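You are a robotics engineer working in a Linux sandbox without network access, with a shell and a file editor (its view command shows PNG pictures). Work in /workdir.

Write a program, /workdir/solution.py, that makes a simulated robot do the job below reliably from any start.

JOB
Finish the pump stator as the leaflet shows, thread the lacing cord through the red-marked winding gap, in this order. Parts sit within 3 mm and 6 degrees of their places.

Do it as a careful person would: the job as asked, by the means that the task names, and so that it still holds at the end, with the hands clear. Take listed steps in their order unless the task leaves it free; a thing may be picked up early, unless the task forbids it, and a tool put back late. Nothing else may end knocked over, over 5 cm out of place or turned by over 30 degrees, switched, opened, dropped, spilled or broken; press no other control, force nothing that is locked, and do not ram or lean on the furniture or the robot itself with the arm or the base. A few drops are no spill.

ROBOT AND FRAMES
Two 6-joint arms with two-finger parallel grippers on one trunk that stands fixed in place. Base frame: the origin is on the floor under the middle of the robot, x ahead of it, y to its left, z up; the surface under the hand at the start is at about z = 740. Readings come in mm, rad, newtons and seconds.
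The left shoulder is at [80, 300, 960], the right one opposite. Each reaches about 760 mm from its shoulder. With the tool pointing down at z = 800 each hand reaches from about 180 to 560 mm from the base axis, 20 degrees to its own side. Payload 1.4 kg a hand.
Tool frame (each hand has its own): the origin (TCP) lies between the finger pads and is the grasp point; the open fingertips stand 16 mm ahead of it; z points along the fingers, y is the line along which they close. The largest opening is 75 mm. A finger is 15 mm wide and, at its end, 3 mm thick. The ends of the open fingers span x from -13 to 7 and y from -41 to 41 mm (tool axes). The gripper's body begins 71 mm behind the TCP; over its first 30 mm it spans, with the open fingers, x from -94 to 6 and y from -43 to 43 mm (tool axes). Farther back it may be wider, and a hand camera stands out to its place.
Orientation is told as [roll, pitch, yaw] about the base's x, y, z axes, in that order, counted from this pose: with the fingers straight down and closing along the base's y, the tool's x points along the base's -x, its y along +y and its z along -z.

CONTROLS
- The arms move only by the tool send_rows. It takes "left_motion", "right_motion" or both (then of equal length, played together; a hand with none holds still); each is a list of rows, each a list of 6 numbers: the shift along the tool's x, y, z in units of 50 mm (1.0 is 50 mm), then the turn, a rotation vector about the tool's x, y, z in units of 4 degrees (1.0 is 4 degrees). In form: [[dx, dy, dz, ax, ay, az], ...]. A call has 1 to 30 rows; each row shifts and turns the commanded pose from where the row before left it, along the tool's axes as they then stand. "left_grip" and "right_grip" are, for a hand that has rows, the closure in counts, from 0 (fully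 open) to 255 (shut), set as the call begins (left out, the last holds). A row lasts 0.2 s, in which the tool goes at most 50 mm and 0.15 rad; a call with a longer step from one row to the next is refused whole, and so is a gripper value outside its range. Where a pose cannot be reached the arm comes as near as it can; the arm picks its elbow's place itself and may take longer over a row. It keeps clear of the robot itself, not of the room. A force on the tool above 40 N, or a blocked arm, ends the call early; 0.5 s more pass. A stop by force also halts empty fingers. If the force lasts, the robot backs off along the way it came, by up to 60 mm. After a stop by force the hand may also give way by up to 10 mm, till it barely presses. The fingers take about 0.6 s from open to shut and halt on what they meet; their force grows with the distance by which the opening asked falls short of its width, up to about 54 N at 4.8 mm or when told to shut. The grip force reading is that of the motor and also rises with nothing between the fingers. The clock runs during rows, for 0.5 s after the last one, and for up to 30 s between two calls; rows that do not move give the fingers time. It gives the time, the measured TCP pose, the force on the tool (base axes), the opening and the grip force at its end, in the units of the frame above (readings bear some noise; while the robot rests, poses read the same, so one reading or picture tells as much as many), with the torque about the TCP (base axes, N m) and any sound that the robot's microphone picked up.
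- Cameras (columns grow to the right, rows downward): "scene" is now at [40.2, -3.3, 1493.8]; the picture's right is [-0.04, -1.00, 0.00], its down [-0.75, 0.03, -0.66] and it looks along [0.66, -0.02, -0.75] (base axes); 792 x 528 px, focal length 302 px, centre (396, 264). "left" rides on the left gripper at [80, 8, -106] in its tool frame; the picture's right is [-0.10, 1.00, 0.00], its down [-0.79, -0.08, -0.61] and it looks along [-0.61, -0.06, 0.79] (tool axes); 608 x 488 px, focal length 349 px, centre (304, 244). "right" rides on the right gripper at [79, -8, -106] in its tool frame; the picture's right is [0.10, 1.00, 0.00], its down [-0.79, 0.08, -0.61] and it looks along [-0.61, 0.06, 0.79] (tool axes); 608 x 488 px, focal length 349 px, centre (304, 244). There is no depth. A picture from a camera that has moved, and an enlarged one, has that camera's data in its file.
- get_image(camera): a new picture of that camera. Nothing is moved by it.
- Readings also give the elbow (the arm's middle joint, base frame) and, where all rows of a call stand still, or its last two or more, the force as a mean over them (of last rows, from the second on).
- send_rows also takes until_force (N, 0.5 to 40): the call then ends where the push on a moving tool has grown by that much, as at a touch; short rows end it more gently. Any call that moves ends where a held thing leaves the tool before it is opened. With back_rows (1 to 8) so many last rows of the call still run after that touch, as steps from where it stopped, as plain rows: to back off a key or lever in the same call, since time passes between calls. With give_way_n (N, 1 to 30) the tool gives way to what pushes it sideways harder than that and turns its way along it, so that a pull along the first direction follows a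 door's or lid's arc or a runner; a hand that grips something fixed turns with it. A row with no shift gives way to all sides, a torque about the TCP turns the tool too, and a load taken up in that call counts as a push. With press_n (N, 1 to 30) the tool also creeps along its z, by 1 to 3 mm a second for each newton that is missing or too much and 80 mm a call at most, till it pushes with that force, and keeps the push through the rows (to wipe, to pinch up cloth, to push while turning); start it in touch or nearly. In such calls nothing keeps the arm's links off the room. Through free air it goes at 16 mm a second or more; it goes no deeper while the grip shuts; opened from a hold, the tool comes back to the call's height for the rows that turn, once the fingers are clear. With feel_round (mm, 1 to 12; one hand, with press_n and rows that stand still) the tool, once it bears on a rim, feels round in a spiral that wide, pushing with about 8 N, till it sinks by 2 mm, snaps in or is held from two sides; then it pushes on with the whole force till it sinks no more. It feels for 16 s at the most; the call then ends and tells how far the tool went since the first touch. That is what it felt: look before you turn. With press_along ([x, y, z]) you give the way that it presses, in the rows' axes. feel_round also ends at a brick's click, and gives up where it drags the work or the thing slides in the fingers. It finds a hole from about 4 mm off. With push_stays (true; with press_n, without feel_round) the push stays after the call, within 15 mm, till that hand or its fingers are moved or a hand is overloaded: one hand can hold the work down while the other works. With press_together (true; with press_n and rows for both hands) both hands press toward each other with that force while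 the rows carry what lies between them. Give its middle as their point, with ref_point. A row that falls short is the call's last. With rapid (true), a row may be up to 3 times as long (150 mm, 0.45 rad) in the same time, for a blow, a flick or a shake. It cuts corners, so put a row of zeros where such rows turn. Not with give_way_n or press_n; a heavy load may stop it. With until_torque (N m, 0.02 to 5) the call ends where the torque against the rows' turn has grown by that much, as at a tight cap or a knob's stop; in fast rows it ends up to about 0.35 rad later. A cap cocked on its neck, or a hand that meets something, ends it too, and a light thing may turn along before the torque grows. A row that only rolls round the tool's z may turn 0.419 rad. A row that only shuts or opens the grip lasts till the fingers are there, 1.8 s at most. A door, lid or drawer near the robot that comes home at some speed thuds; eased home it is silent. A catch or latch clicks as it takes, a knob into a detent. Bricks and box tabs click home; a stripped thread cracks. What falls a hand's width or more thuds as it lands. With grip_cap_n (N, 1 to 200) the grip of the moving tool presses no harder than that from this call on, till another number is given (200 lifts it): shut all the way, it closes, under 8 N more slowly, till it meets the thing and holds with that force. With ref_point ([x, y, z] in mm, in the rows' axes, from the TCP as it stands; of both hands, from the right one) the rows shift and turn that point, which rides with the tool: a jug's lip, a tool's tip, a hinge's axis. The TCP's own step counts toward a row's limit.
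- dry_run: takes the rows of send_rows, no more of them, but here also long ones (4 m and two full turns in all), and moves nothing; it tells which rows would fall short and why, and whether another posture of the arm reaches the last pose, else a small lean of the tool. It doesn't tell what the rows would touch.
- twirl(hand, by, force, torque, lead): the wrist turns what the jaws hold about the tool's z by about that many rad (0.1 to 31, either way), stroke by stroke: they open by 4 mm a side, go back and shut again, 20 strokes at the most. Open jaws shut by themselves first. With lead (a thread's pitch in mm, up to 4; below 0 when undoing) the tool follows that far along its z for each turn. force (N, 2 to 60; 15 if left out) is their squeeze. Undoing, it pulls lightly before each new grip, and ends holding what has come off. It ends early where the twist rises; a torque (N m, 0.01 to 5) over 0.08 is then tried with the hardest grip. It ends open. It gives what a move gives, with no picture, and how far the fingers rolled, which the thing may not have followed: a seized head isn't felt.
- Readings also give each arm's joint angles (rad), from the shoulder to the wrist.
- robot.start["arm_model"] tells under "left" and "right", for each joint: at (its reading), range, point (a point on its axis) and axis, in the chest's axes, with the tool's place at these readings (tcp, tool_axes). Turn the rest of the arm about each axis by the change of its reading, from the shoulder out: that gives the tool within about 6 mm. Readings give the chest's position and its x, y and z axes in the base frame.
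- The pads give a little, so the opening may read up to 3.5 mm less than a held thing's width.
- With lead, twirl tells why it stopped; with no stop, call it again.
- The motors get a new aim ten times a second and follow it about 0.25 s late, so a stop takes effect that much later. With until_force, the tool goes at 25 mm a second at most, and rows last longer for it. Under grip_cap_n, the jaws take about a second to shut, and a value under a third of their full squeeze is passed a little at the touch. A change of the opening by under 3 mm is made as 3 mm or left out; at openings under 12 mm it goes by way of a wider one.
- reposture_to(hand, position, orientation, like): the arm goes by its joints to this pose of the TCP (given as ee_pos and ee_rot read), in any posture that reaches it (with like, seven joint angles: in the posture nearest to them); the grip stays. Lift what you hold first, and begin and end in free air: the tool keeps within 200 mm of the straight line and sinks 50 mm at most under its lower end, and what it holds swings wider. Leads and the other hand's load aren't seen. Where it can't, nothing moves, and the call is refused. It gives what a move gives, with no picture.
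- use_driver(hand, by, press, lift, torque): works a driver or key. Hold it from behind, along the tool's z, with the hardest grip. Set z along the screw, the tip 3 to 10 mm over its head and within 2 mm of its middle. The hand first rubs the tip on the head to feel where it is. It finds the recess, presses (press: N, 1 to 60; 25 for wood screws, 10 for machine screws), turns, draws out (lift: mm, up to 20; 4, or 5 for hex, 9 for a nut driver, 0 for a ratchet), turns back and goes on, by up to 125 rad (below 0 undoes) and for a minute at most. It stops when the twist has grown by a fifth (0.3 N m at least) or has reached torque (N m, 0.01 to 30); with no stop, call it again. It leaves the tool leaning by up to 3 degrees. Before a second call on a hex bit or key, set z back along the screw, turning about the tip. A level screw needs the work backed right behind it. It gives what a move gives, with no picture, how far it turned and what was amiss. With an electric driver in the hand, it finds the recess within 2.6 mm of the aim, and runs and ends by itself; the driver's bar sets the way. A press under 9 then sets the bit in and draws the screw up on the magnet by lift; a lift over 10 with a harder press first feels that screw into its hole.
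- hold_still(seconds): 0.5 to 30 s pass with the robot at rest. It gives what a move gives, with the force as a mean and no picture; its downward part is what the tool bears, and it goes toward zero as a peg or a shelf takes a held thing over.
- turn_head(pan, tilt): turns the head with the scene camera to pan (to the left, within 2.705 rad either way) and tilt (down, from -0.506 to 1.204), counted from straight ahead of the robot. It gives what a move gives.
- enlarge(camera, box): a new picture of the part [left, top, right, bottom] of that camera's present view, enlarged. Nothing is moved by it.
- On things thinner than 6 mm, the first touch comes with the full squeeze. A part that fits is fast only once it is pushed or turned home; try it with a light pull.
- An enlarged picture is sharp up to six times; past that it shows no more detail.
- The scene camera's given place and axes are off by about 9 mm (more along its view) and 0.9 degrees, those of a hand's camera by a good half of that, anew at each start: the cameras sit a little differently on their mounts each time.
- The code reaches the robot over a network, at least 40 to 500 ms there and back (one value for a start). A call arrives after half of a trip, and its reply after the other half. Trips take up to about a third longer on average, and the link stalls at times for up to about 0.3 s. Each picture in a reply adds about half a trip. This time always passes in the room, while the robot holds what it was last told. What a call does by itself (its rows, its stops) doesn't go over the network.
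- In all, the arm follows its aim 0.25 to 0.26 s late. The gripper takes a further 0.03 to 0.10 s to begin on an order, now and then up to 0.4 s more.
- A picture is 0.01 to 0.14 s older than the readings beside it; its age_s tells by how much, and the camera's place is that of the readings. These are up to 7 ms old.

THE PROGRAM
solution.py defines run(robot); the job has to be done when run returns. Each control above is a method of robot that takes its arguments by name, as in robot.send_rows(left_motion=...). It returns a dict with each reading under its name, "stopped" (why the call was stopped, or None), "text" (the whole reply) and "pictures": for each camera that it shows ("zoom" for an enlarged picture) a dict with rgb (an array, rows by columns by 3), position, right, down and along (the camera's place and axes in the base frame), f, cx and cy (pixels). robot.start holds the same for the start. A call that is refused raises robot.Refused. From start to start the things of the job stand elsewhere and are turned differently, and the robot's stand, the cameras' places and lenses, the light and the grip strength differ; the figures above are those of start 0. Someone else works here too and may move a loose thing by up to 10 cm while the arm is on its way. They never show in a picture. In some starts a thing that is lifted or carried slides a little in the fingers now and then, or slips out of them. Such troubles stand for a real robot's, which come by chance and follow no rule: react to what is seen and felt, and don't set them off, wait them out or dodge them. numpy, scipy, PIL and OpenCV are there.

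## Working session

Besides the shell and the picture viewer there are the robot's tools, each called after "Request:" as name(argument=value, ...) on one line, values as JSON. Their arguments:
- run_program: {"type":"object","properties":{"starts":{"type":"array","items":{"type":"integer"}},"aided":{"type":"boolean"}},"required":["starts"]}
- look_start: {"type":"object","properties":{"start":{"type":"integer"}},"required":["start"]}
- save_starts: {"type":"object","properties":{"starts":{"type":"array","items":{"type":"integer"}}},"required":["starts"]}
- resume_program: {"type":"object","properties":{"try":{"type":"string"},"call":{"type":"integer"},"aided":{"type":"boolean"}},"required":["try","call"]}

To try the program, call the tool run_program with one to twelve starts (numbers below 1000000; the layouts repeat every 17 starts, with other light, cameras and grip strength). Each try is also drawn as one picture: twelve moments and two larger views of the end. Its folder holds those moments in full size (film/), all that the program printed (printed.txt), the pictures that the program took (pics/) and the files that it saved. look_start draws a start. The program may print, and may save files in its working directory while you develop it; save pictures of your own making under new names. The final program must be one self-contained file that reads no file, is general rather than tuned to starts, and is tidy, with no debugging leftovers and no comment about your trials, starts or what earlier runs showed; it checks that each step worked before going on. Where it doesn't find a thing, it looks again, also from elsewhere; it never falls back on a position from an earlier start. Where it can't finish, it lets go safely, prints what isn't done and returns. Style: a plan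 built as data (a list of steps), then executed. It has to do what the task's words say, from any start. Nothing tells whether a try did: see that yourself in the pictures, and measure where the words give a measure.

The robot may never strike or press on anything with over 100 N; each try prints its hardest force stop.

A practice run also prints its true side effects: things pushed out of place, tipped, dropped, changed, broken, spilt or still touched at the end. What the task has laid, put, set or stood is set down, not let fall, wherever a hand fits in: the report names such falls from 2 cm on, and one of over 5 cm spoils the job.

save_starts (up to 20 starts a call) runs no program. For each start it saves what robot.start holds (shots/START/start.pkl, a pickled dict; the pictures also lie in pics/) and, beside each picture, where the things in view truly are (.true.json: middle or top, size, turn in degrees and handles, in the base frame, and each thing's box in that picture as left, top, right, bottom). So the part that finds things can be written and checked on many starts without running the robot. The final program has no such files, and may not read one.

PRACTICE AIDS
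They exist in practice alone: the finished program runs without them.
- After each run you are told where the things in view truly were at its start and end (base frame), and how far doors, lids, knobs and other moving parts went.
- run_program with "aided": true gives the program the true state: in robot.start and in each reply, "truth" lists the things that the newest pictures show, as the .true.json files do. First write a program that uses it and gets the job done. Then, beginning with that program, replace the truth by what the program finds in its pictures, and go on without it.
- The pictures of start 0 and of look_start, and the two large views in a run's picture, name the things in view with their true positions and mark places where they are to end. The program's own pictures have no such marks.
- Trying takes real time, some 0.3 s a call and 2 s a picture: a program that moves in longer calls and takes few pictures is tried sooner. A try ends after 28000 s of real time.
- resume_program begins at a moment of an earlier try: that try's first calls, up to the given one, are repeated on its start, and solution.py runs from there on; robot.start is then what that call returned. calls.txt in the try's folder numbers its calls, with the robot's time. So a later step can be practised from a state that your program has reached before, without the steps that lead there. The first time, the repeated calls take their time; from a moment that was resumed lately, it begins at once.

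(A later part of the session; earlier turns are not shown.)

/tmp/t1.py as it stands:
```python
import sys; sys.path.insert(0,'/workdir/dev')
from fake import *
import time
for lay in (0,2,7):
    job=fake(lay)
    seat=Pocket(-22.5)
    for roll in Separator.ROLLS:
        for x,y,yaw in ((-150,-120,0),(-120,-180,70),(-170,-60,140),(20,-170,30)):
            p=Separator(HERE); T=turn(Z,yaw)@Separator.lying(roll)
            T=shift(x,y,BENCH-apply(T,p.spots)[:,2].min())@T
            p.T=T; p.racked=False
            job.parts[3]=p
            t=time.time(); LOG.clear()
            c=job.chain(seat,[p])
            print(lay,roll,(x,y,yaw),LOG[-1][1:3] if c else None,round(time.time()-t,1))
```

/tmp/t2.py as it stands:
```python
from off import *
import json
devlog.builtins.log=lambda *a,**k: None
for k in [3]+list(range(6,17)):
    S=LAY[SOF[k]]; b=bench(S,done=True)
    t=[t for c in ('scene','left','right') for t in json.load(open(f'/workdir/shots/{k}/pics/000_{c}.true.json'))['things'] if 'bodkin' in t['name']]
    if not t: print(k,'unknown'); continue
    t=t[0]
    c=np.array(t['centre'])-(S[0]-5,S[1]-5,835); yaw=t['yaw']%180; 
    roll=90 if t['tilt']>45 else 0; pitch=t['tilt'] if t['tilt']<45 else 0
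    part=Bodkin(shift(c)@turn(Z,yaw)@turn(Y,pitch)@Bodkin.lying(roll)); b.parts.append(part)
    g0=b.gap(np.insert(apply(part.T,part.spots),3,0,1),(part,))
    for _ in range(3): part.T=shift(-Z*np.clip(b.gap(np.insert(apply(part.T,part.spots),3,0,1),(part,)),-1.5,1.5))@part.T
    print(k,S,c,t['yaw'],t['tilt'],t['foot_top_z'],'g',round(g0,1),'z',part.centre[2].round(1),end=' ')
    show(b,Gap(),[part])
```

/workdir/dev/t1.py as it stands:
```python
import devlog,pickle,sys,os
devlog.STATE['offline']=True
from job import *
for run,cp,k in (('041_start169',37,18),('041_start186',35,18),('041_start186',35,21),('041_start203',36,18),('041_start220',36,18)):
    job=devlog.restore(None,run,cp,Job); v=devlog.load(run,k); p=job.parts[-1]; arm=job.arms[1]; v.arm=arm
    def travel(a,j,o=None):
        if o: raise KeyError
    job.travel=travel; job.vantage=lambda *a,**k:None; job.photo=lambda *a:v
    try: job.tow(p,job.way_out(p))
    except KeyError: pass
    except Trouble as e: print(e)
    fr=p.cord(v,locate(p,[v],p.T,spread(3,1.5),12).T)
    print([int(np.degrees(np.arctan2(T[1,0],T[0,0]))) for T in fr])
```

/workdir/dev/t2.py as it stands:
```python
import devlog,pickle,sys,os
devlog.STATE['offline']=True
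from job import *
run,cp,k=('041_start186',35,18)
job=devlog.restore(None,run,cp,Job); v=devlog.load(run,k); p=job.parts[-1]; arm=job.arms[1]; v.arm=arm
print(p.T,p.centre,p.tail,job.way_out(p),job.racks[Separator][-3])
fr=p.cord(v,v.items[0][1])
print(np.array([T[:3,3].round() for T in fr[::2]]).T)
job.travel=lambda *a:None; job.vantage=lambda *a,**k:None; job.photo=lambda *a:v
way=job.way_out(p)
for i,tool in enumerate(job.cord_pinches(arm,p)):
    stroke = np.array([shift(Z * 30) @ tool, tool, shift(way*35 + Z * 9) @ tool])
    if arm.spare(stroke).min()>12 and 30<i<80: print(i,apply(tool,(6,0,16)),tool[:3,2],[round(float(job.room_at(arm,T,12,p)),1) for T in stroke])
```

Request:
run_program(starts=[169,186,237,254,271,288], aided=true)

```text
start 169: the program ran to its end; ended at 462 s after 161 calls; force stops 0; side effects: none; picture: runs/042_start169/film.png
truly, at the start (base frame, mm): slot wedge middle [446.0, 465.0, 779.0], turned -90.0 degrees; slot wedge middle [446.0, 429.0, 779.0], turned -90.0 degrees; slot wedge middle [446.0, 393.0, 779.0], turned -90.0 degrees; slot wedge middle [446.0, 357.0, 779.0], turned -90.0 degrees; slot wedge middle [446.0, 321.0, 779.0], turned -90.0 degrees; slot wedge middle [446.0, 285.0, 779.0], turned -90.0 degrees; phase separator middle [425.0, -100.0, 766.0], turned -90.0 degrees; phase separator middle [425.0, -148.0, 766.0], turned -90.0 degrees; phase separator middle [425.0, -196.0, 766.0], turned -90.0 degrees; red lead sleeve middle [425.0, -282.0, 782.0], turned -90.0 degrees; yellow lead sleeve middle [425.0, -319.0, 782.0], turned -90.0 degrees; blue lead sleeve middle [425.0, -245.0, 782.0], turned -90.0 degrees; lacing cord middle [406.0, 47.0, 772.0]; red-marked winding gap top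 [454.0, 104.0, 843.0], turned -45.0 degrees; lacing bodkin middle [443.0, -6.0, 742.0], turned -90.0 degrees; yellow patch lead middle [400.0, 649.0, 743.0]
truly, at the end (base frame, mm): slot wedge middle [446.0, 465.0, 779.0], turned -90.0 degrees; slot wedge middle [446.0, 429.0, 779.0], turned -90.0 degrees; slot wedge middle [446.0, 393.0, 779.0], turned -90.0 degrees; slot wedge middle [446.0, 357.0, 779.0], turned -90.0 degrees; slot wedge middle [446.0, 321.0, 779.0], turned -90.0 degrees; slot wedge middle [446.0, 285.0, 779.0], turned -90.0 degrees; phase separator middle [425.0, -100.0, 766.0], turned -90.0 degrees; phase separator middle [425.0, -148.0, 766.0], turned -90.0 degrees; phase separator middle [425.0, -196.0, 766.0], turned -90.0 degrees; lacing cord middle [413.0, 73.0, 790.0]; red-marked winding gap top [454.0, 104.0, 843.0], turned -45.0 degrees; lacing bodkin middle [449.0, 100.0, 837.0], turned -135.0 degrees; pump stator leaflet middle [758.0, 133.0, 873.0], turned -85.0 degrees

start 186: the program ran to its end; ended at 343 s after 114 calls; force stops 0; side effects: none; picture: runs/042_start186/film.png
truly, at the start (base frame, mm): slot wedge middle [446.0, 465.0, 779.0], turned -90.0 degrees; slot wedge middle [446.0, 429.0, 779.0], turned -90.0 degrees; slot wedge middle [446.0, 393.0, 779.0], turned -90.0 degrees; slot wedge middle [446.0, 357.0, 779.0], turned -90.0 degrees; slot wedge middle [446.0, 321.0, 779.0], turned -90.0 degrees; slot wedge middle [446.0, 285.0, 779.0], turned -90.0 degrees; phase separator middle [425.0, -100.0, 766.0], turned -90.0 degrees; phase separator middle [425.0, -148.0, 766.0], turned -90.0 degrees; phase separator middle [425.0, -196.0, 766.0], turned -90.0 degrees; red lead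 sleeve middle [425.0, -282.0, 782.0], turned -90.0 degrees; yellow lead sleeve middle [425.0, -319.0, 782.0], turned -90.0 degrees; blue lead sleeve middle [425.0, -245.0, 782.0], turned -90.0 degrees; lacing cord middle [406.0, 47.0, 772.0]; red-marked winding gap top [454.0, 104.0, 843.0], turned -45.0 degrees; lacing bodkin middle [443.0, -6.0, 742.0], turned -90.0 degrees; blue patch lead middle [500.0, 649.0, 743.0]
truly, at the end (base frame, mm): slot wedge middle [446.0, 465.0, 779.0], turned -90.0 degrees; slot wedge middle [446.0, 429.0, 779.0], turned -90.0 degrees; slot wedge middle [446.0, 393.0, 779.0], turned -90.0 degrees; slot wedge middle [446.0, 357.0, 779.0], turned -90.0 degrees; slot wedge middle [446.0, 321.0, 779.0], turned -90.0 degrees; slot wedge middle [446.0, 285.0, 779.0], turned -90.0 degrees; phase separator middle [425.0, -196.0, 766.0], turned -90.0 degrees; lacing cord middle [410.0, 76.0, 790.0]; red-marked winding gap top [454.0, 104.0, 843.0], turned -45.0 degrees; lacing bodkin middle [451.0, 103.0, 837.0], turned -134.0 degrees; pump stator leaflet middle [758.0, 133.0, 873.0], turned -85.0 degrees

start 237: the program ran to its end; ended at 335 s after 126 calls; force stops 0; side effects: none; picture: runs/042_start237/film.png
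truly, at the start (base frame, mm): slot wedge middle [446.0, 465.0, 779.0], turned -90.0 degrees; slot wedge middle [446.0, 429.0, 779.0], turned -90.0 degrees; slot wedge middle [446.0, 393.0, 779.0], turned -90.0 degrees; slot wedge middle [446.0, 357.0, 779.0], turned -90.0 degrees; slot wedge middle [446.0, 321.0, 779.0], turned -90.0 degrees; slot wedge middle [446.0, 285.0, 779.0], turned -90.0 degrees; phase separator middle [425.0, -100.0, 766.0], turned -90.0 degrees; phase separator middle [425.0, -148.0, 766.0], turned -90.0 degrees; phase separator middle [425.0, -196.0, 766.0], turned -90.0 degrees; red lead sleeve middle [425.0, -282.0, 782.0], turned -90.0 degrees; yellow lead sleeve middle [425.0, -319.0, 782.0], turned -90.0 degrees; blue lead sleeve middle [425.0, -245.0, 782.0], turned -90.0 degrees; lacing cord middle [406.0, 47.0, 772.0]; red-marked winding gap top [454.0, 104.0, 843.0], turned -45.0 degrees; lacing bodkin middle [443.0, -6.0, 742.0], turned -90.0 degrees; yellow patch lead middle [400.0, 649.0, 743.0]
truly, at the end (base frame, mm): slot wedge middle [446.0, 465.0, 779.0], turned -90.0 degrees; slot wedge middle [446.0, 429.0, 779.0], turned -90.0 degrees; slot wedge middle [446.0, 393.0, 779.0], turned -90.0 degrees; slot wedge middle [446.0, 357.0, 779.0], turned -90.0 degrees; slot wedge middle [446.0, 321.0, 779.0], turned -90.0 degrees; slot wedge middle [446.0, 285.0, 779.0], turned -90.0 degrees; phase separator middle [425.0, -100.0, 766.0], turned -90.0 degrees; phase separator middle [425.0, -148.0, 766.0], turned -90.0 degrees; phase separator middle [425.0, -196.0, 766.0], turned -90.0 degrees; lacing cord middle [413.0, 78.0, 789.0]; red-marked winding gap top [454.0, 104.0, 843.0], turned -45.0 degrees; lacing bodkin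 middle [450.0, 100.0, 837.0], turned -135.0 degrees; pump stator leaflet middle [758.0, 133.0, 873.0], turned -85.0 degrees; yellow patch lead middle [400.0, 649.0, 743.0]; blue patch lead middle [500.0, 649.0, 743.0]

start 254: the program ran to its end; ended at 318 s after 116 calls; force stops 0; side effects: none; picture: runs/042_start254/film.png
truly, at the start (base frame, mm): slot wedge middle [446.0, 465.0, 779.0], turned -90.0 degrees; slot wedge middle [446.0, 429.0, 779.0], turned -90.0 degrees; slot wedge middle [446.0, 393.0, 779.0], turned -90.0 degrees; slot wedge middle [446.0, 357.0, 779.0], turned -90.0 degrees; slot wedge middle [446.0, 321.0, 779.0], turned -90.0 degrees; slot wedge middle [446.0, 285.0, 779.0], turned -90.0 degrees; phase separator middle [425.0, -100.0, 766.0], turned -90.0 degrees; phase separator middle [425.0, -148.0, 766.0], turned -90.0 degrees; phase separator middle [425.0, -196.0, 766.0], turned -90.0 degrees; red lead sleeve middle [425.0, -282.0, 782.0], turned -90.0 degrees; yellow lead sleeve middle [425.0, -319.0, 782.0], turned -90.0 degrees; blue lead sleeve middle [425.0, -245.0, 782.0], turned -90.0 degrees; lacing cord middle [406.0, 47.0, 772.0]; red-marked winding gap top [454.0, 104.0, 843.0], turned -45.0 degrees; lacing bodkin middle [443.0, -6.0, 742.0], turned -90.0 degrees; blue patch lead middle [500.0, 649.0, 743.0]
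truly, at the end (base frame, mm): slot wedge middle [446.0, 465.0, 779.0], turned -90.0 degrees; slot wedge middle [446.0, 429.0, 779.0], turned -90.0 degrees; slot wedge middle [446.0, 393.0, 779.0], turned -90.0 degrees; slot wedge middle [446.0, 357.0, 779.0], turned -90.0 degrees; slot wedge middle [446.0, 321.0, 779.0], turned -90.0 degrees; slot wedge middle [446.0, 285.0, 779.0], turned -90.0 degrees; lacing cord middle [417.0, 71.0, 790.0]; red-marked winding gap top [454.0, 104.0, 843.0], turned -45.0 degrees; lacing bodkin middle [453.0, 101.0, 836.0], turned -135.0 degrees; pump stator leaflet middle [758.0, 133.0, 873.0], turned -85.0 degrees

start 271: the program ran to its end; ended at 337 s after 121 calls; force stops 0; side effects: none; picture: runs/042_start271/film.png
truly, at the start (base frame, mm): slot wedge middle [446.0, 465.0, 779.0], turned -90.0 degrees; slot wedge middle [446.0, 429.0, 779.0], turned -90.0 degrees; slot wedge middle [446.0, 393.0, 779.0], turned -90.0 degrees; slot wedge middle [446.0, 357.0, 779.0], turned -90.0 degrees; slot wedge middle [446.0, 321.0, 779.0], turned -90.0 degrees; slot wedge middle [446.0, 285.0, 779.0], turned -90.0 degrees; phase separator middle [425.0, -100.0, 766.0], turned -90.0 degrees; phase separator middle [425.0, -148.0, 766.0], turned -90.0 degrees; phase separator middle [425.0, -196.0, 766.0], turned -90.0 degrees; red lead sleeve middle [425.0, -282.0, 782.0], turned -90.0 degrees; yellow lead sleeve middle [425.0, -319.0, 782.0], turned -90.0 degrees; blue lead sleeve middle [425.0, -245.0, 782.0], turned -90.0 degrees; lacing cord middle [406.0, 47.0, 772.0]; red-marked winding gap top [454.0, 104.0, 843.0], turned -45.0 degrees; lacing bodkin middle [443.0, -6.0, 742.0], turned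 -90.0 degrees; blue patch lead middle [500.0, 649.0, 743.0]
truly, at the end (base frame, mm): slot wedge middle [446.0, 465.0, 779.0], turned -90.0 degrees; slot wedge middle [446.0, 429.0, 779.0], turned -90.0 degrees; slot wedge middle [446.0, 393.0, 779.0], turned -90.0 degrees; slot wedge middle [446.0, 357.0, 779.0], turned -90.0 degrees; slot wedge middle [446.0, 321.0, 779.0], turned -90.0 degrees; slot wedge middle [446.0, 285.0, 779.0], turned -90.0 degrees; phase separator middle [425.0, -100.0, 766.0], turned -90.0 degrees; phase separator middle [425.0, -148.0, 766.0], turned -90.0 degrees; phase separator middle [425.0, -196.0, 766.0], turned -90.0 degrees; lacing cord middle [411.0, 74.0, 790.0]; red-marked winding gap top [454.0, 104.0, 843.0], turned -45.0 degrees; lacing bodkin middle [450.0, 99.0, 837.0], turned -135.0 degrees; pump stator leaflet middle [758.0, 133.0, 873.0], turned -85.0 degrees; yellow patch lead middle [400.0, 649.0, 743.0]; blue patch lead middle [500.0, 649.0, 743.0]

start 288: the program ran to its end; ended at 351 s after 116 calls; force stops 0; side effects: ws cord is still touched; picture: runs/042_start288/film.png
truly, at the start (base frame, mm): slot wedge middle [446.0, 465.0, 779.0], turned -90.0 degrees; slot wedge middle [446.0, 429.0, 779.0], turned -90.0 degrees; slot wedge middle [446.0, 393.0, 779.0], turned -90.0 degrees; slot wedge middle [446.0, 357.0, 779.0], turned -90.0 degrees; slot wedge middle [446.0, 321.0, 779.0], turned -90.0 degrees; slot wedge middle [446.0, 285.0, 779.0], turned -90.0 degrees; phase separator middle [425.0, -100.0, 766.0], turned -90.0 degrees; phase separator middle [425.0, -148.0, 766.0], turned -90.0 degrees; phase separator middle [425.0, -196.0, 766.0], turned -90.0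 degrees; red lead sleeve middle [425.0, -282.0, 782.0], turned -90.0 degrees; yellow lead sleeve middle [425.0, -319.0, 782.0], turned -90.0 degrees; blue lead sleeve middle [425.0, -245.0, 782.0], turned -90.0 degrees; lacing cord middle [406.0, 47.0, 772.0]; red-marked winding gap top [454.0, 104.0, 843.0], turned -45.0 degrees; lacing bodkin middle [443.0, -6.0, 742.0], turned -90.0 degrees; blue patch lead middle [500.0, 649.0, 743.0]
truly, at the end (base frame, mm): slot wedge middle [446.0, 465.0, 779.0], turned -90.0 degrees; slot wedge middle [446.0, 429.0, 779.0], turned -90.0 degrees; slot wedge middle [446.0, 393.0, 779.0], turned -90.0 degrees; slot wedge middle [446.0, 357.0, 779.0], turned -90.0 degrees; slot wedge middle [446.0, 321.0, 779.0], turned -90.0 degrees; slot wedge middle [446.0, 285.0, 779.0], turned -90.0 degrees; lacing cord middle [407.0, 85.0, 795.0]; red-marked winding gap top [454.0, 104.0, 843.0], turned -45.0 degrees; lacing bodkin middle [453.0, 105.0, 837.0], turned -135.0 degrees; pump stator leaflet middle [758.0, 133.0, 873.0], turned -85.0 degrees; yellow patch lead middle [400.0, 649.0, 743.0]
```

```bash
cd /workdir; rm -rf runs/041_*/{ov,pics}; for r in runs/042_*; do echo $r; grep -E " tow |towed|TRUTH lac|TROUBLE|chain [0-9]" $r/log.txt | cut -c1-130 | head -12; done
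```

```text
runs/042_start169
  147 c37 t118 TRUTH lacing bodkin [ -52. -151.  -93.] t90 y-90 
  317 c41 t162 tow 8 [36.31  0.3  -0.  ] right [ 0.1   0.33 -0.94] [ -59.37 -196.72  -89.5 ] 
  334 c55 t185 towed 0.00 [ov21]
  385 c63 t216 TRUTH lacing bodkin [ -54. -149.  -91.] t90 y-92 
  429 c65 t237 tow 8 [28.19 -0.79  0.  ] left [ 0.3   0.16 -0.94] [ -58.52 -193.24  -89.5 ] 
  447 c80 t258 towed 0.00 [ov31]
  484 c88 t291 TRUTH lacing bodkin [ -52. -151.  -93.] t90 y-89 
  514 c92 t321 tow 8 [34.2  0.5 -0. ] right [ 0.07  0.12 -0.99] [ -60.76 -196.75  -89.5 ] 
  535 c107 t345 towed 0.00 [ov41]
  578 c115 t373 TRUTH lacing bodkin [ -36. -157.  -93.] t90 y-56 
  588 c115 t373 chain 14.93 [('right', 150)] 18.00 
  613 c126 t406 chain 6.00 [('right', 204)] 18.00 
runs/042_start186
  139 c36 t112 TRUTH lacing bodkin [ -52. -151.  -93.] t90 y-90 
  309 c39 t155 tow 8 [34.33  0.05 -0.  ] right [ 0.06  0.13 -0.99] [ -60.88 -197.64  -89.5 ] 
  333 c54 t182 towed 0.00 [ov21]
  373 c62 t210 TRUTH lacing bodkin [ -37. -151.  -93.] t90 y-72 
  403 c62 t210 chain 11.21 [('right', 154)] 15.00 
  437 c75 t257 chain 4.50 [('right', 204)] 15.00 
runs/042_start237
  167 c53 t132 TRUTH lacing bodkin [ -52. -151.  -93.] t90 y-90 
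  331 c59 t189 tow 8 [38.31  0.24 -0.  ] right [ 0.07  0.12 -0.99] [ -59.99 -195.48  -89.5 ] 
  352 c73 t212 towed 0.00 [ov23]
  409 c81 t242 TRUTH lacing bodkin [ -39. -155.  -93.] t90 y-59 
  426 c81 t242 chain 14.68 [('right', 150)] 18.00 
  453 c90 t273 chain 6.98 [('right', 204)] 18.00 
runs/042_start254
  140 c35 t108 TRUTH lacing bodkin [ -52. -151.  -93.] t90 y-90 
  303 c39 t151 tow 8 [34.62  0.42 -0.  ] right [ 0.07  0.12 -0.99] [ -61.63 -195.48  -89.5 ] 
  328 c55 t180 towed 0.00 [ov21]
  363 c63 t206 TRUTH lacing bodkin [ -26. -161.  -94.] t0 y-76 
  397 c63 t206 chain 16.94 [('right', 112)] 15.00 
  431 c80 t252 chain 4.50 [('right', 204)] 15.00 
runs/042_start271
  197 c50 t139 TRUTH lacing bodkin [ -52. -151.  -93.] t90 y-90 
  335 c53 t181 tow 8 [32.92  0.24 -0.  ] right [ 0.06  0.13 -0.99] [ -60.21 -195.39  -89.5 ] 
  361 c68 t208 towed 0.00 [ov21]
  410 c76 t235 TRUTH lacing bodkin [ -34. -159.  -93.] t90 y-58 
  425 c76 t235 chain 14.22 [('right', 150)] 18.00 
  454 c86 t270 chain 6.19 [('right', 204)] 18.00 
runs/042_start288
  130 c38 t127 TRUTH lacing bodkin [ -52. -151.  -93.] t90 y-90 
  315 c46 t190 tow 8 [37.61  0.11 -0.  ] right [ 0.06  0.13 -0.99] [ -60.45 -195.64  -89.5 ] 
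  339 c61 t218 towed 0.00 [ov23]
  377 c69 t245 TRUTH lacing bodkin [ -37. -154.  -93.] t90 y-63 
  409 c69 t245 chain 12.90 [('right', 154)] 15.00 
  435 c79 t281 chain 4.50 [('right', 204)] 15.00 
```

```bash
cd /workdir; rm -rf runs/042_*/{ov,pics} runs/03[1-9]_*/{ov,pics,cp}; cd dev; rm -f xdrag.py t1.py t2.py; echo '{"all":{"limit":9000}}' > drive.json; mkdir -p bak/c14; cp *.py bak/c14/; ./py build.py /workdir/solution.py | grep -v ^unused; cp /workdir/solution.py bak/final_042.py; head -40 /workdir/solution.py; grep -nE "log\(|checkpoint|log_truth|traceback|open\(" /workdir/solution.py | grep -v "np.log" | head; du -sh /workdir
```

```text
never used: []
self.? : []
long lines: [] lines 2545
"""Finish the pump stator as the leaflet shows, then thread the lacing cord through the red-marked winding gap.

Six wedges go into the open slots, three separators into the groove and three sleeves onto the leads of their colours;
then the bodkin takes the cord through the gap. Things are found by fitting their outlines to pictures, and the
stator serves as the reference by which the arms' errors are measured. Lengths are in mm. The plan is at the end.
"""

import collections
import contextlib
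import functools
import heapq
import itertools

import cv2
import numpy as np
from scipy.spatial.transform import Rotation

# ---------------------------------------------------------------- geometry

X, Y, Z = np.eye(3)
HERE = np.eye(4)
POINTING_DOWN = np.diag([-1.0, 1.0, -1.0])


def rot(vector):
    return cv2.Rodrigues(np.asarray(vector, float))[0]


def rotvec(R):
    return Rotation.from_matrix(R).as_rotvec()


def pose(R=np.eye(3), p=(0, 0, 0)):
    T = np.eye(4)
    T[:3, :3], T[:3, 3] = R, p
    return T


def shift(*p):
    return pose(p=np.ravel(p))
618M	/workdir
```

Request:
run_program(starts=[173,174,175,176,177,178,179,180,181,182,183,185])

```text
start 173: the program ran to its end; ended at 1562 s after 749 calls; force stops 0; side effects: none; picture: runs/043_start173/film.png
truly, at the start (base frame, mm): slot wedge middle [546.0, 315.0, 779.0], turned -90.0 degrees; slot wedge middle [546.0, 279.0, 779.0], turned -90.0 degrees; slot wedge middle [546.0, 243.0, 779.0], turned -90.0 degrees; slot wedge middle [546.0, 207.0, 779.0], turned -90.0 degrees; slot wedge middle [546.0, 171.0, 779.0], turned -90.0 degrees; slot wedge middle [546.0, 135.0, 779.0], turned -90.0 degrees; phase separator middle [525.0, -250.0, 766.0], turned -90.0 degrees; phase separator middle [525.0, -298.0, 766.0], turned -90.0 degrees; phase separator middle [525.0, -346.0, 766.0], turned -90.0 degrees; red lead sleeve middle [525.0, -432.0, 782.0], turned -90.0 degrees; yellow lead sleeve middle [525.0, -469.0, 782.0], turned -90.0 degrees; blue lead sleeve middle [525.0, -395.0, 782.0], turned -90.0 degrees; lacing cord middle [503.0, -104.0, 772.0]; red-marked winding gap top [554.0, -46.0, 843.0], turned -45.0 degrees; yellow patch lead middle [500.0, 499.0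, 743.0]; blue patch lead middle [600.0, 499.0, 743.0]
truly, at the end (base frame, mm): slot wedge middle [620.0, 32.0, 813.0], turned -33.0 degrees; slot wedge middle [632.0, -30.0, 813.0], turned -124.0 degrees; slot wedge middle [639.0, 4.0, 813.0], turned -79.0 degrees; slot wedge middle [632.0, 20.0, 813.0], turned -57.0 degrees; slot wedge middle [639.0, -13.0, 813.0], turned -102.0 degrees; phase separator middle [525.0, -250.0, 766.0], turned -90.0 degrees; phase separator middle [525.0, -298.0, 766.0], turned -90.0 degrees; phase separator middle [525.0, -346.0, 766.0], turned -90.0 degrees; red lead sleeve middle [525.0, -432.0, 782.0], turned -90.0 degrees; yellow lead sleeve middle [525.0, -469.0, 782.0], turned -90.0 degrees; blue lead sleeve middle [525.0, -395.0, 782.0], turned -90.0 degrees; lacing cord middle [503.0, -103.0, 772.0]; red-marked winding gap top [554.0, -46.0, 843.0], turned -45.0 degrees; yellow patch lead middle [500.0, 499.0, 743.0]; yellow plug middle [474.0, 610.0, 746.0], turned 0.0 degrees; yellow plug middle [526.0, 610.0, 746.0], turned 0.0 degrees
Stopped because the slot wedge is not where it should be. Not done: slot wedge at -56.25 degrees; phase separator at 22.5 degrees; phase separator at -22.5 degrees; phase separator at -67.5 degrees; red sleeve on its lead; yellow sleeve on its lead; blue sleeve on its lead; finding the bodkin; bodkin in the marked gap; drawing the bodkin out of the gap; drawing the cord through; laying the bodkin down; clearing the hands.

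start 174: the program ran to its end; ended at 1353 s after 729 calls; force stops 0; side effects: none; picture: runs/043_start174/film.png
truly, at the start (base frame, mm): slot wedge middle [496.0, 365.0, 779.0], turned -90.0 degrees; slot wedge middle [496.0, 329.0, 779.0], turned -90.0 degrees; slot wedge middle [496.0, 293.0, 779.0], turned -90.0 degrees; slot wedge middle [496.0, 257.0, 779.0], turned -90.0 degrees; slot wedge middle [496.0, 221.0, 779.0], turned -90.0 degrees; slot wedge middle [496.0, 185.0, 779.0], turned -90.0 degrees; phase separator middle [475.0, -200.0, 766.0], turned -90.0 degrees; phase separator middle [475.0, -248.0, 766.0], turned -90.0 degrees; phase separator middle [475.0, -296.0, 766.0], turned -90.0 degrees; red lead sleeve middle [475.0, -382.0, 782.0], turned -90.0 degrees; yellow lead sleeve middle [475.0, -419.0, 782.0], turned -90.0 degrees; blue lead sleeve middle [475.0, -345.0, 782.0], turned -90.0 degrees; lacing cord middle [453.0, -54.0, 772.0]; red-marked winding gap top [504.0, 4.0, 843.0], turned -45.0 degrees; lacing bodkin middle [479.0, -106.0, 755.0], turned -87.0 degrees; yellow patch lead middle [450.0, 549.0, 743.0]
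truly, at the end (base frame, mm): slot wedge middle [582.0, 70.0, 813.0], turned -57.0 degrees; slot wedge middle [582.0, 20.0, 813.0], turned -124.0 degrees; slot wedge middle [570.0, 8.0, 813.0], turned -148.0 degrees; slot wedge middle [589.0, 36.0, 813.0], turned -100.0 degrees; slot wedge middle [589.0, 54.0, 813.0], turned -77.0 degrees; slot wedge middle [570.0, 82.0, 813.0], turned -34.0 degrees; phase separator middle [601.0, 67.0, 868.0], turned -68.0 degrees; phase separator middle [599.0, 23.0, 867.0], turned -113.0 degrees; phase separator middle [567.0, -10.0, 867.0], turned -156.0 degrees; red lead sleeve middle [571.0, 105.0, 896.0], turned -75.0 degrees; yellow lead sleeve middle [545.0, 110.0, 896.0], turned 34.0 degrees; blue lead sleeve middle [519.0, 106.0, 896.0], turned 18.0 degrees; lacing cord middle [470.0, 34.0, 822.0]; red-marked winding gap top [504.0, 4.0, 843.0], turned -45.0 degrees; yellow patch lead middle [450.0, 549.0, 743.0]; yellow plug middle [476.0, 660.0, 746.0], turned 0.0 degrees
The stator is finished and the cord is threaded.

start 175: the program ran to its end; ended at 1323 s after 743 calls; force stops 0; side effects: none; picture: runs/043_start175/film.png
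truly, at the start (base frame, mm): slot wedge middle [496.0, 365.0, 779.0], turned -90.0 degrees; slot wedge middle [496.0, 329.0, 779.0], turned -90.0 degrees; slot wedge middle [496.0, 293.0, 779.0], turned -90.0 degrees; slot wedge middle [496.0, 257.0, 779.0], turned -90.0 degrees; slot wedge middle [496.0, 221.0, 779.0], turned -90.0 degrees; slot wedge middle [496.0, 185.0, 779.0], turned -90.0 degrees; phase separator middle [475.0, -200.0, 766.0], turned -90.0 degrees; phase separator middle [475.0, -248.0, 766.0], turned -90.0 degrees; phase separator middle [475.0, -296.0, 766.0], turned -90.0 degrees; red lead sleeve middle [475.0, -382.0, 782.0], turned -90.0 degrees; yellow lead sleeve middle [475.0, -419.0, 782.0], turned -90.0 degrees; blue lead sleeve middle [475.0, -345.0, 782.0], turned -90.0 degrees; lacing cord middle [453.0, -55.0, 772.0]; red-marked winding gap top [504.0, 4.0, 843.0], turned -45.0 degrees; lacing bodkin middle [480.0, -117.0, 755.0], turned -86.0 degrees; yellow patch lead middle [450.0, 549.0, 743.0]
truly, at the end (base frame, mm): slot wedge middle [589.0, 36.0, 813.0], turned -101.0 degrees; slot wedge middle [582.0, 70.0, 813.0], turned -56.0 degrees; slot wedge middle [570.0, 8.0, 813.0], turned -147.0 degrees; slot wedge middle [589.0, 54.0, 813.0], turned -79.0 degrees; slot wedge middle [582.0, 20.0, 813.0], turned -124.0 degrees; slot wedge middle [570.0, 82.0, 813.0], turned -34.0 degrees; phase separator middle [600.0, 66.0, 868.0], turned -69.0 degrees; phase separator middle [600.0, 23.0, 867.0], turned -113.0 degrees; phase separator middle [567.0, -10.0, 868.0], turned -157.0 degrees; red lead sleeve middle [570.0, 106.0, 896.0], turned -25.0 degrees; blue lead sleeve middle [519.0, 106.0, 896.0], turned -53.0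 degrees; lacing cord middle [473.0, 26.0, 823.0]; red-marked winding gap top [504.0, 4.0, 843.0], turned -45.0 degrees; yellow patch lead middle [450.0, 549.0, 743.0]; yellow plug middle [424.0, 660.0, 746.0], turned 0.0 degrees; yellow plug middle [476.0, 660.0, 746.0], turned 0.0 degrees
The stator is finished and the cord is threaded.

start 176: the program ran to its end; ended at 1668 s after 883 calls; force stops 0; side effects: none; picture: runs/043_start176/film.png
truly, at the start (base frame, mm): slot wedge middle [496.0, 415.0, 779.0], turned -90.0 degrees; slot wedge middle [496.0, 379.0, 779.0], turned -90.0 degrees; slot wedge middle [496.0, 343.0, 779.0], turned -90.0 degrees; slot wedge middle [496.0, 307.0, 779.0], turned -90.0 degrees; slot wedge middle [496.0, 271.0, 779.0], turned -90.0 degrees; slot wedge middle [496.0, 235.0, 779.0], turned -90.0 degrees; phase separator middle [475.0, -150.0, 766.0], turned -90.0 degrees; phase separator middle [475.0, -198.0, 766.0], turned -90.0 degrees; phase separator middle [475.0, -246.0, 766.0], turned -90.0 degrees; red lead sleeve middle [475.0, -332.0, 782.0], turned -90.0 degrees; yellow lead sleeve middle [475.0, -369.0, 782.0], turned -90.0 degrees; blue lead sleeve middle [475.0, -295.0, 782.0], turned -90.0 degrees; lacing cord middle [451.0, -5.0, 772.0]; red-marked winding gap top [504.0, 54.0, 843.0], turned -45.0 degrees; yellow patch lead middle [450.0, 599.0, 743.0]; yellow plug middle [424.0, 710.0, 746.0], turned 0.0 degrees
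truly, at the end (base frame, mm): slot wedge middle [589.0, 86.0, 813.0], turned -99.0 degrees; slot wedge middle [570.0, 132.0, 813.0], turned -33.0 degrees; slot wedge middle [570.0, 58.0, 813.0], turned -145.0 degrees; slot wedge middle [582.0, 120.0, 813.0], turned -55.0 degrees; slot wedge middle [582.0, 70.0, 813.0], turned -124.0 degrees; slot wedge middle [589.0, 103.0, 813.0], turned -76.0 degrees; phase separator middle [600.0, 116.0, 867.0], turned -68.0 degrees; phase separator middle [599.0, 72.0, 868.0], turned -113.0 degrees; phase separator middle [568.0, 40.0, 868.0], turned -157.0 degrees; red lead sleeve middle [571.0, 156.0, 896.0], turned -84.0 degrees; blue lead sleeve middle [520.0, 157.0, 896.0], turned 24.0 degrees; lacing cord middle [472.0, 76.0, 823.0]; red-marked winding gap top [504.0, 54.0, 843.0], turned -45.0 degrees; yellow patch lead middle [450.0, 599.0, 743.0]; yellow plug middle [424.0, 710.0, 746.0], turned 0.0 degrees; blue patch lead middle [550.0, 599.0, 743.0]
The stator is finished and the cord is threaded.

start 177: the program ran to its end; ended at 1335 s after 784 calls; force stops 0; side effects: none; picture: runs/043_start177/film.png
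truly, at the start (base frame, mm): slot wedge middle [446.0, 465.0, 779.0], turned -90.0 degrees; slot wedge middle [446.0, 429.0, 779.0], turned -90.0 degrees; slot wedge middle [446.0, 393.0, 779.0], turned -90.0 degrees; slot wedge middle [446.0, 357.0, 779.0], turned -90.0 degrees; slot wedge middle [446.0, 321.0, 779.0], turned -90.0 degrees; slot wedge middle [446.0, 285.0, 779.0], turned -90.0 degrees; phase separator middle [425.0, -100.0, 766.0], turned -90.0 degrees; phase separator middle [425.0, -148.0, 766.0], turned -90.0 degrees; phase separator middle [425.0, -196.0, 766.0], turned -90.0 degrees; red lead sleeve middle [425.0, -282.0, 782.0], turned -90.0 degrees; yellow lead sleeve middle [425.0, -319.0, 782.0], turned -90.0 degrees; blue lead sleeve middle [425.0, -245.0, 782.0], turned -90.0 degrees; lacing cord middle [400.0, 45.0, 773.0]; red-marked winding gap top [454.0, 104.0, 843.0], turned -45.0 degrees; lacing bodkin middle [419.0, -19.0, 755.0], turned -89.0 degrees; pump stator leaflet middle [764.0, 241.0, 873.0], turned -82.0 degrees
truly, at the end (base frame, mm): slot wedge middle [532.0, 170.0, 813.0], turned -56.0 degrees; slot wedge middle [519.0, 182.0, 813.0], turned -34.0 degrees; slot wedge middle [539.0, 154.0, 813.0], turned -76.0 degrees; slot wedge middle [539.0, 136.0, 813.0], turned -104.0 degrees; slot wedge middle [520.0, 108.0, 813.0], turned -146.0 degrees; slot wedge middle [532.0, 121.0, 813.0], turned -123.0 degrees; phase separator middle [550.0, 166.0, 867.0], turned -68.0 degrees; phase separator middle [550.0, 123.0, 868.0], turned -113.0 degrees; phase separator middle [518.0, 91.0, 867.0], turned -156.0 degrees; red lead sleeve middle [520.0, 205.0, 896.0], turned 15.0 degrees; yellow lead sleeve middle [494.0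, 211.0, 896.0], turned 14.0 degrees; blue lead sleeve middle [470.0, 206.0, 896.0], turned -34.0 degrees; lacing cord middle [417.0, 129.0, 822.0]; red-marked winding gap top [454.0, 104.0, 843.0], turned -45.0 degrees; yellow patch lead middle [400.0, 649.0, 743.0]; lacing bodkin middle [384.0, 215.0, 741.0], turned -134.0 degrees
The stator is finished and the cord is threaded.

start 178: the program ran to its end; ended at 1249 s after 721 calls; force stops 0; side effects: none; picture: runs/043_start178/film.png
truly, at the start (base frame, mm): slot wedge middle [546.0, 315.0, 779.0], turned -90.0 degrees; slot wedge middle [546.0, 279.0, 779.0], turned -90.0 degrees; slot wedge middle [546.0, 243.0, 779.0], turned -90.0 degrees; slot wedge middle [546.0, 207.0, 779.0], turned -90.0 degrees; slot wedge middle [546.0, 171.0, 779.0], turned -90.0 degrees; slot wedge middle [546.0, 135.0, 779.0], turned -90.0 degrees; phase separator middle [525.0, -250.0, 766.0], turned -90.0 degrees; phase separator middle [525.0, -298.0, 766.0], turned -90.0 degrees; phase separator middle [525.0, -346.0, 766.0], turned -90.0 degrees; red lead sleeve middle [525.0, -432.0, 782.0], turned -90.0 degrees; yellow lead sleeve middle [525.0, -469.0, 782.0], turned -90.0 degrees; blue lead sleeve middle [525.0, -395.0, 782.0], turned -90.0 degrees; lacing cord middle [501.0, -105.0, 772.0]; red-marked winding gap top [554.0, -46.0, 843.0], turned -45.0 degrees; yellow patch lead middle [500.0, 499.0, 743.0]; blue patch lead middle [600.0, 499.0, 743.0]
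truly, at the end (base frame, mm): slot wedge middle [639.0, -13.0, 813.0], turned -101.0 degrees; slot wedge middle [639.0, 3.0, 813.0], turned -79.0 degrees; slot wedge middle [620.0, -42.0, 813.0], turned -148.0 degrees; slot wedge middle [632.0, -30.0, 813.0], turned -123.0 degrees; slot wedge middle [633.0, 20.0, 813.0], turned -56.0 degrees; slot wedge middle [619.0, 32.0, 813.0], turned -34.0 degrees; phase separator middle [651.0, 17.0, 868.0], turned -67.0 degrees; phase separator middle [651.0, -27.0, 868.0], turned -113.0 degrees; phase separator middle [617.0, -60.0, 868.0], turned -157.0 degrees; red lead sleeve middle [620.0, 55.0, 896.0], turned -51.0 degrees; yellow lead sleeve middle [595.0, 62.0, 896.0], turned 33.0 degrees; blue lead sleeve middle [570.0, 57.0, 896.0], turned 19.0 degrees; lacing cord middle [523.0, -15.0, 824.0]; red-marked winding gap top [554.0, -46.0, 843.0], turned -45.0 degrees; yellow patch lead middle [500.0, 499.0, 743.0]; yellow plug middle [474.0, 610.0, 746.0], turned 0.0 degrees
The stator is finished and the cord is threaded.

start 179: the program ran to its end; ended at 1224 s after 670 calls; force stops 0; side effects: none; picture: runs/043_start179/film.png
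truly, at the start (base frame, mm): slot wedge middle [496.0, 365.0, 779.0], turned -90.0 degrees; slot wedge middle [496.0, 329.0, 779.0], turned -90.0 degrees; slot wedge middle [496.0, 293.0, 779.0], turned -90.0 degrees; slot wedge middle [496.0, 257.0, 779.0], turned -90.0 degrees; slot wedge middle [496.0, 221.0, 779.0], turned -90.0 degrees; slot wedge middle [496.0, 185.0, 779.0], turned -90.0 degrees; phase separator middle [475.0, -200.0, 766.0], turned -90.0 degrees; phase separator middle [475.0, -248.0, 766.0], turned -90.0 degrees; phase separator middle [475.0, -296.0, 766.0], turned -90.0 degrees; red lead sleeve middle [475.0, -382.0, 782.0], turned -90.0 degrees; yellow lead sleeve middle [475.0, -419.0, 782.0], turned -90.0 degrees; blue lead sleeve middle [475.0, -345.0, 782.0], turned -90.0 degrees; lacing cord middle [452.0, -54.0, 772.0]; red-marked winding gap top [504.0, 4.0, 843.0], turned -45.0 degrees; lacing bodkin middle [474.0, -108.0, 755.0], turned -86.0 degrees; yellow patch lead middle [450.0, 549.0, 743.0]
truly, at the end (base frame, mm): slot wedge middle [570.0, 8.0, 813.0], turned -144.0 degrees; slot wedge middle [582.0, 70.0, 813.0], turned -57.0 degrees; slot wedge middle [582.0, 20.0, 813.0], turned -124.0 degrees; slot wedge middle [589.0, 37.0, 813.0], turned -100.0 degrees; slot wedge middle [589.0, 54.0, 813.0], turned -80.0 degrees; slot wedge middle [570.0, 82.0, 813.0], turned -33.0 degrees; phase separator middle [600.0, 67.0, 867.0], turned -68.0 degrees; phase separator middle [599.0, 21.0, 868.0], turned -113.0 degrees; phase separator middle [568.0, -10.0, 868.0], turned -156.0 degrees; red lead sleeve middle [570.0, 105.0, 896.0], turned -68.0 degrees; blue lead sleeve middle [520.0, 105.0, 896.0], turned -55.0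 degrees; lacing cord middle [473.0, 33.0, 823.0]; red-marked winding gap top [504.0, 4.0, 843.0], turned -45.0 degrees; yellow patch lead middle [450.0, 549.0, 743.0]; yellow plug middle [424.0, 660.0, 746.0], turned 0.0 degrees; yellow plug middle [476.0, 660.0, 746.0], turned 0.0 degrees
The stator is finished and the cord is threaded.

start 180: the program ran to its end; ended at 1511 s after 729 calls; force stops 0; side effects: none; picture: runs/043_start180/film.png
truly, at the start (base frame, mm): slot wedge middle [496.0, 265.0, 779.0], turned -90.0 degrees; slot wedge middle [496.0, 229.0, 779.0], turned -90.0 degrees; slot wedge middle [496.0, 193.0, 779.0], turned -90.0 degrees; slot wedge middle [496.0, 157.0, 779.0], turned -90.0 degrees; slot wedge middle [496.0, 121.0, 779.0], turned -90.0 degrees; slot wedge middle [496.0, 85.0, 779.0], turned -90.0 degrees; phase separator middle [475.0, -300.0, 766.0], turned -90.0 degrees; phase separator middle [475.0, -348.0, 766.0], turned -90.0 degrees; phase separator middle [475.0, -396.0, 766.0], turned -90.0 degrees; red lead sleeve middle [475.0, -482.0, 782.0], turned -90.0 degrees; yellow lead sleeve middle [475.0, -519.0, 782.0], turned -90.0 degrees; blue lead sleeve middle [475.0, -445.0, 782.0], turned -90.0 degrees; lacing cord middle [451.0, -154.0, 772.0]; red-marked winding gap top [504.0, -96.0, 843.0], turned -45.0 degrees; yellow patch lead middle [450.0, 449.0, 743.0]; blue patch lead middle [550.0, 449.0, 743.0]
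truly, at the end (base frame, mm): slot wedge middle [570.0, -92.0, 813.0], turned -146.0 degrees; slot wedge middle [589.0, -63.0, 813.0], turned -101.0 degrees; slot wedge middle [582.0, -80.0, 813.0], turned -124.0 degrees; slot wedge middle [589.0, -46.0, 813.0], turned -79.0 degrees; slot wedge middle [582.0, -30.0, 813.0], turned -58.0 degrees; slot wedge middle [570.0, -18.0, 813.0], turned -32.0 degrees; phase separator middle [600.0, -34.0, 867.0], turned -69.0 degrees; phase separator middle [599.0, -78.0, 868.0], turned -113.0 degrees; phase separator middle [567.0, -110.0, 868.0], turned -158.0 degrees; red lead sleeve middle [571.0, 6.0, 896.0], turned 37.0 degrees; yellow lead sleeve middle [546.0, 11.0, 896.0], turned -31.0 degrees; blue lead sleeve middle [521.0, 6.0, 896.0], turned -54.0 degrees; lacing cord middle [476.0, -70.0, 823.0]; red-marked winding gap top [504.0, -96.0, 843.0], turned -45.0 degrees; yellow patch lead middle [450.0, 449.0, 743.0]; yellow plug middle [424.0, 560.0, 746.0], turned 0.0 degrees
The stator is finished and the cord is threaded.

start 181: the program ran to its end; ended at 1314 s after 805 calls; force stops 0; side effects: none; picture: runs/043_start181/film.png
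truly, at the start (base frame, mm): slot wedge middle [546.0, 265.0, 779.0], turned -90.0 degrees; slot wedge middle [546.0, 229.0, 779.0], turned -90.0 degrees; slot wedge middle [546.0, 193.0, 779.0], turned -90.0 degrees; slot wedge middle [546.0, 157.0, 779.0], turned -90.0 degrees; slot wedge middle [546.0, 121.0, 779.0], turned -90.0 degrees; slot wedge middle [546.0, 85.0, 779.0], turned -90.0 degrees; phase separator middle [525.0, -300.0, 766.0], turned -90.0 degrees; phase separator middle [525.0, -348.0, 766.0], turned -90.0 degrees; phase separator middle [525.0, -396.0, 766.0], turned -90.0 degrees; red lead sleeve middle [525.0, -482.0, 782.0], turned -90.0 degrees; yellow lead sleeve middle [525.0, -519.0, 782.0], turned -90.0 degrees; blue lead sleeve middle [525.0, -445.0, 782.0], turned -90.0 degrees; lacing cord middle [502.0, -154.0, 772.0]; red-marked winding gap top [554.0, -96.0, 843.0], turned -45.0 degrees; yellow patch lead middle [500.0, 449.0, 743.0]; blue patch lead middle [600.0, 449.0, 743.0]
truly, at the end (base frame, mm): slot wedge middle [620.0, -92.0, 813.0], turned -146.0 degrees; slot wedge middle [632.0, -80.0, 813.0], turned -121.0 degrees; slot wedge middle [639.0, -64.0, 813.0], turned -102.0 degrees; slot wedge middle [639.0, -47.0, 813.0], turned -79.0 degrees; slot wedge middle [632.0, -30.0, 813.0], turned -56.0 degrees; slot wedge middle [620.0, -18.0, 813.0], turned -32.0 degrees; phase separator middle [650.0, -34.0, 867.0], turned -68.0 degrees; phase separator middle [650.0, -78.0, 868.0], turned -113.0 degrees; phase separator middle [618.0, -109.0, 868.0], turned -157.0 degrees; red lead sleeve middle [620.0, 5.0, 896.0], turned -28.0 degrees; yellow lead sleeve middle [595.0, 12.0, 895.0], turned 56.0 degrees; blue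 lead sleeve middle [571.0, 6.0, 896.0], turned -51.0 degrees; lacing cord middle [523.0, -67.0, 823.0]; red-marked winding gap top [554.0, -96.0, 843.0], turned -45.0 degrees; yellow plug middle [474.0, 560.0, 746.0], turned 0.0 degrees; yellow patch lead middle [500.0, 449.0, 743.0]
The stator is finished and the cord is threaded.

start 182: the program ran to its end; ended at 1484 s after 729 calls; force stops 0; side effects: none; picture: runs/043_start182/film.png
truly, at the start (base frame, mm): slot wedge middle [496.0, 415.0, 779.0], turned -90.0 degrees; slot wedge middle [496.0, 379.0, 779.0], turned -90.0 degrees; slot wedge middle [496.0, 343.0, 779.0], turned -90.0 degrees; slot wedge middle [496.0, 307.0, 779.0], turned -90.0 degrees; slot wedge middle [496.0, 271.0, 779.0], turned -90.0 degrees; slot wedge middle [496.0, 235.0, 779.0], turned -90.0 degrees; phase separator middle [475.0, -150.0, 766.0], turned -90.0 degrees; phase separator middle [475.0, -198.0, 766.0], turned -90.0 degrees; phase separator middle [475.0, -246.0, 766.0], turned -90.0 degrees; red lead sleeve middle [475.0, -332.0, 782.0], turned -90.0 degrees; yellow lead sleeve middle [475.0, -369.0, 782.0], turned -90.0 degrees; blue lead sleeve middle [475.0, -295.0, 782.0], turned -90.0 degrees; lacing cord middle [452.0, -4.0, 772.0]; red-marked winding gap top [504.0, 54.0, 843.0], turned -45.0 degrees; yellow patch lead middle [450.0, 599.0, 743.0]; yellow plug middle [424.0, 710.0, 746.0], turned 0.0 degrees
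truly, at the end (base frame, mm): slot wedge middle [582.0, 120.0, 813.0], turned -55.0 degrees; slot wedge middle [582.0, 70.0, 813.0], turned -124.0 degrees; slot wedge middle [570.0, 132.0, 813.0], turned -33.0 degrees; slot wedge middle [589.0, 104.0, 813.0], turned -78.0 degrees; slot wedge middle [589.0, 86.0, 813.0], turned -101.0 degrees; phase separator middle [600.0, 116.0, 868.0], turned -68.0 degrees; phase separator middle [600.0, 73.0, 867.0], turned -112.0 degrees; phase separator middle [568.0, 41.0, 868.0], turned -157.0 degrees; red lead sleeve middle [571.0, 156.0, 895.0], turned -77.0 degrees; blue lead sleeve middle [520.0, 156.0, 896.0], turned 25.0 degrees; lacing cord middle [473.0, 76.0, 823.0]; red-marked winding gap top [504.0, 54.0, 843.0], turned -45.0 degrees; yellow patch lead middle [450.0, 599.0, 743.0]; yellow plug middle [424.0, 710.0, 746.0], turned 0.0 degrees; blue patch lead middle [550.0, 599.0, 743.0]; lacing bodkin middle [427.0, 169.0, 741.0], turned -88.0 degrees
The stator is finished and the cord is threaded.

start 183: the program ran to its end; ended at 1520 s after 759 calls; force stops 0; side effects: none; picture: runs/043_start183/film.png
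truly, at the start (base frame, mm): slot wedge middle [496.0, 365.0, 779.0], turned -90.0 degrees; slot wedge middle [496.0, 329.0, 779.0], turned -90.0 degrees; slot wedge middle [496.0, 293.0, 779.0], turned -90.0 degrees; slot wedge middle [496.0, 257.0, 779.0], turned -90.0 degrees; slot wedge middle [496.0, 221.0, 779.0], turned -90.0 degrees; slot wedge middle [496.0, 185.0, 779.0], turned -90.0 degrees; phase separator middle [475.0, -200.0, 766.0], turned -90.0 degrees; phase separator middle [475.0, -248.0, 766.0], turned -90.0 degrees; phase separator middle [475.0, -296.0, 766.0], turned -90.0 degrees; red lead sleeve middle [475.0, -382.0, 782.0], turned -90.0 degrees; yellow lead sleeve middle [475.0, -419.0, 782.0], turned -90.0 degrees; blue lead sleeve middle [475.0, -345.0, 782.0], turned -90.0 degrees; lacing cord middle [451.0, -54.0, 772.0]; red-marked winding gap top [504.0, 4.0, 843.0], turned -45.0 degrees; lacing bodkin middle [474.0, -102.0, 755.0], turned -95.0 degrees; yellow patch lead middle [450.0, 549.0, 743.0]
truly, at the end (base frame, mm): slot wedge middle [589.0, 36.0, 813.0], turned -101.0 degrees; slot wedge middle [582.0, 70.0, 813.0], turned -57.0 degrees; slot wedge middle [570.0, 8.0, 813.0], turned -146.0 degrees; slot wedge middle [589.0, 54.0, 813.0], turned -79.0 degrees; slot wedge middle [582.0, 20.0, 813.0], turned -124.0 degrees; slot wedge middle [570.0, 82.0, 813.0], turned -35.0 degrees; phase separator middle [601.0, 68.0, 868.0], turned -68.0 degrees; phase separator middle [600.0, 22.0, 867.0], turned -113.0 degrees; phase separator middle [567.0, -10.0, 868.0], turned -158.0 degrees; red lead sleeve middle [570.0, 106.0, 896.0], turned -26.0 degrees; blue lead sleeve middle [520.0, 106.0, 896.0], turned -38.0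 degrees; lacing cord middle [471.0, 26.0, 823.0]; red-marked winding gap top [504.0, 4.0, 843.0], turned -45.0 degrees; yellow patch lead middle [450.0, 549.0, 743.0]; yellow plug middle [424.0, 660.0, 746.0], turned 0.0 degrees; yellow plug middle [476.0, 660.0, 746.0], turned 0.0 degrees
The stator is finished and the cord is threaded.

start 185: the program ran to its end; ended at 1223 s after 717 calls; force stops 0; side effects: none; picture: runs/043_start185/film.png
truly, at the start (base frame, mm): slot wedge middle [496.0, 365.0, 779.0], turned -90.0 degrees; slot wedge middle [496.0, 329.0, 779.0], turned -90.0 degrees; slot wedge middle [496.0, 293.0, 779.0], turned -90.0 degrees; slot wedge middle [496.0, 257.0, 779.0], turned -90.0 degrees; slot wedge middle [496.0, 221.0, 779.0], turned -90.0 degrees; slot wedge middle [496.0, 185.0, 779.0], turned -90.0 degrees; phase separator middle [475.0, -200.0, 766.0], turned -90.0 degrees; phase separator middle [475.0, -248.0, 766.0], turned -90.0 degrees; phase separator middle [475.0, -296.0, 766.0], turned -90.0 degrees; red lead sleeve middle [475.0, -382.0, 782.0], turned -90.0 degrees; yellow lead sleeve middle [475.0, -419.0, 782.0], turned -90.0 degrees; blue lead sleeve middle [475.0, -345.0, 782.0], turned -90.0 degrees; lacing cord middle [451.0, -55.0, 773.0]; red-marked winding gap top [504.0, 4.0, 843.0], turned -45.0 degrees; lacing bodkin middle [473.0, -118.0, 754.0], turned -88.0 degrees; yellow patch lead middle [450.0, 549.0, 743.0]
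truly, at the end (base frame, mm): slot wedge middle [589.0, 53.0, 813.0], turned -77.0 degrees; slot wedge middle [582.0, 21.0, 813.0], turned -124.0 degrees; slot wedge middle [570.0, 8.0, 813.0], turned -147.0 degrees; slot wedge middle [582.0, 70.0, 813.0], turned -55.0 degrees; slot wedge middle [589.0, 37.0, 813.0], turned -101.0 degrees; slot wedge middle [570.0, 82.0, 813.0], turned -34.0 degrees; phase separator middle [600.0, 66.0, 867.0], turned -68.0 degrees; phase separator middle [600.0, 22.0, 868.0], turned -113.0 degrees; phase separator middle [568.0, -10.0, 868.0], turned -157.0 degrees; red lead sleeve middle [570.0, 106.0, 896.0], turned -29.0 degrees; yellow lead sleeve middle [546.0, 111.0, 896.0], turned -34.0 degrees; blue lead sleeve middle [520.0, 106.0, 895.0], turned 19.0 degrees; lacing cord middle [471.0, 28.0, 823.0]; red-marked winding gap top [504.0, 4.0, 843.0], turned -45.0 degrees; yellow patch lead middle [450.0, 549.0, 743.0]; yellow plug middle [424.0, 660.0, 746.0], turned 0.0 degrees
The stator is finished and the cord is threaded.
```

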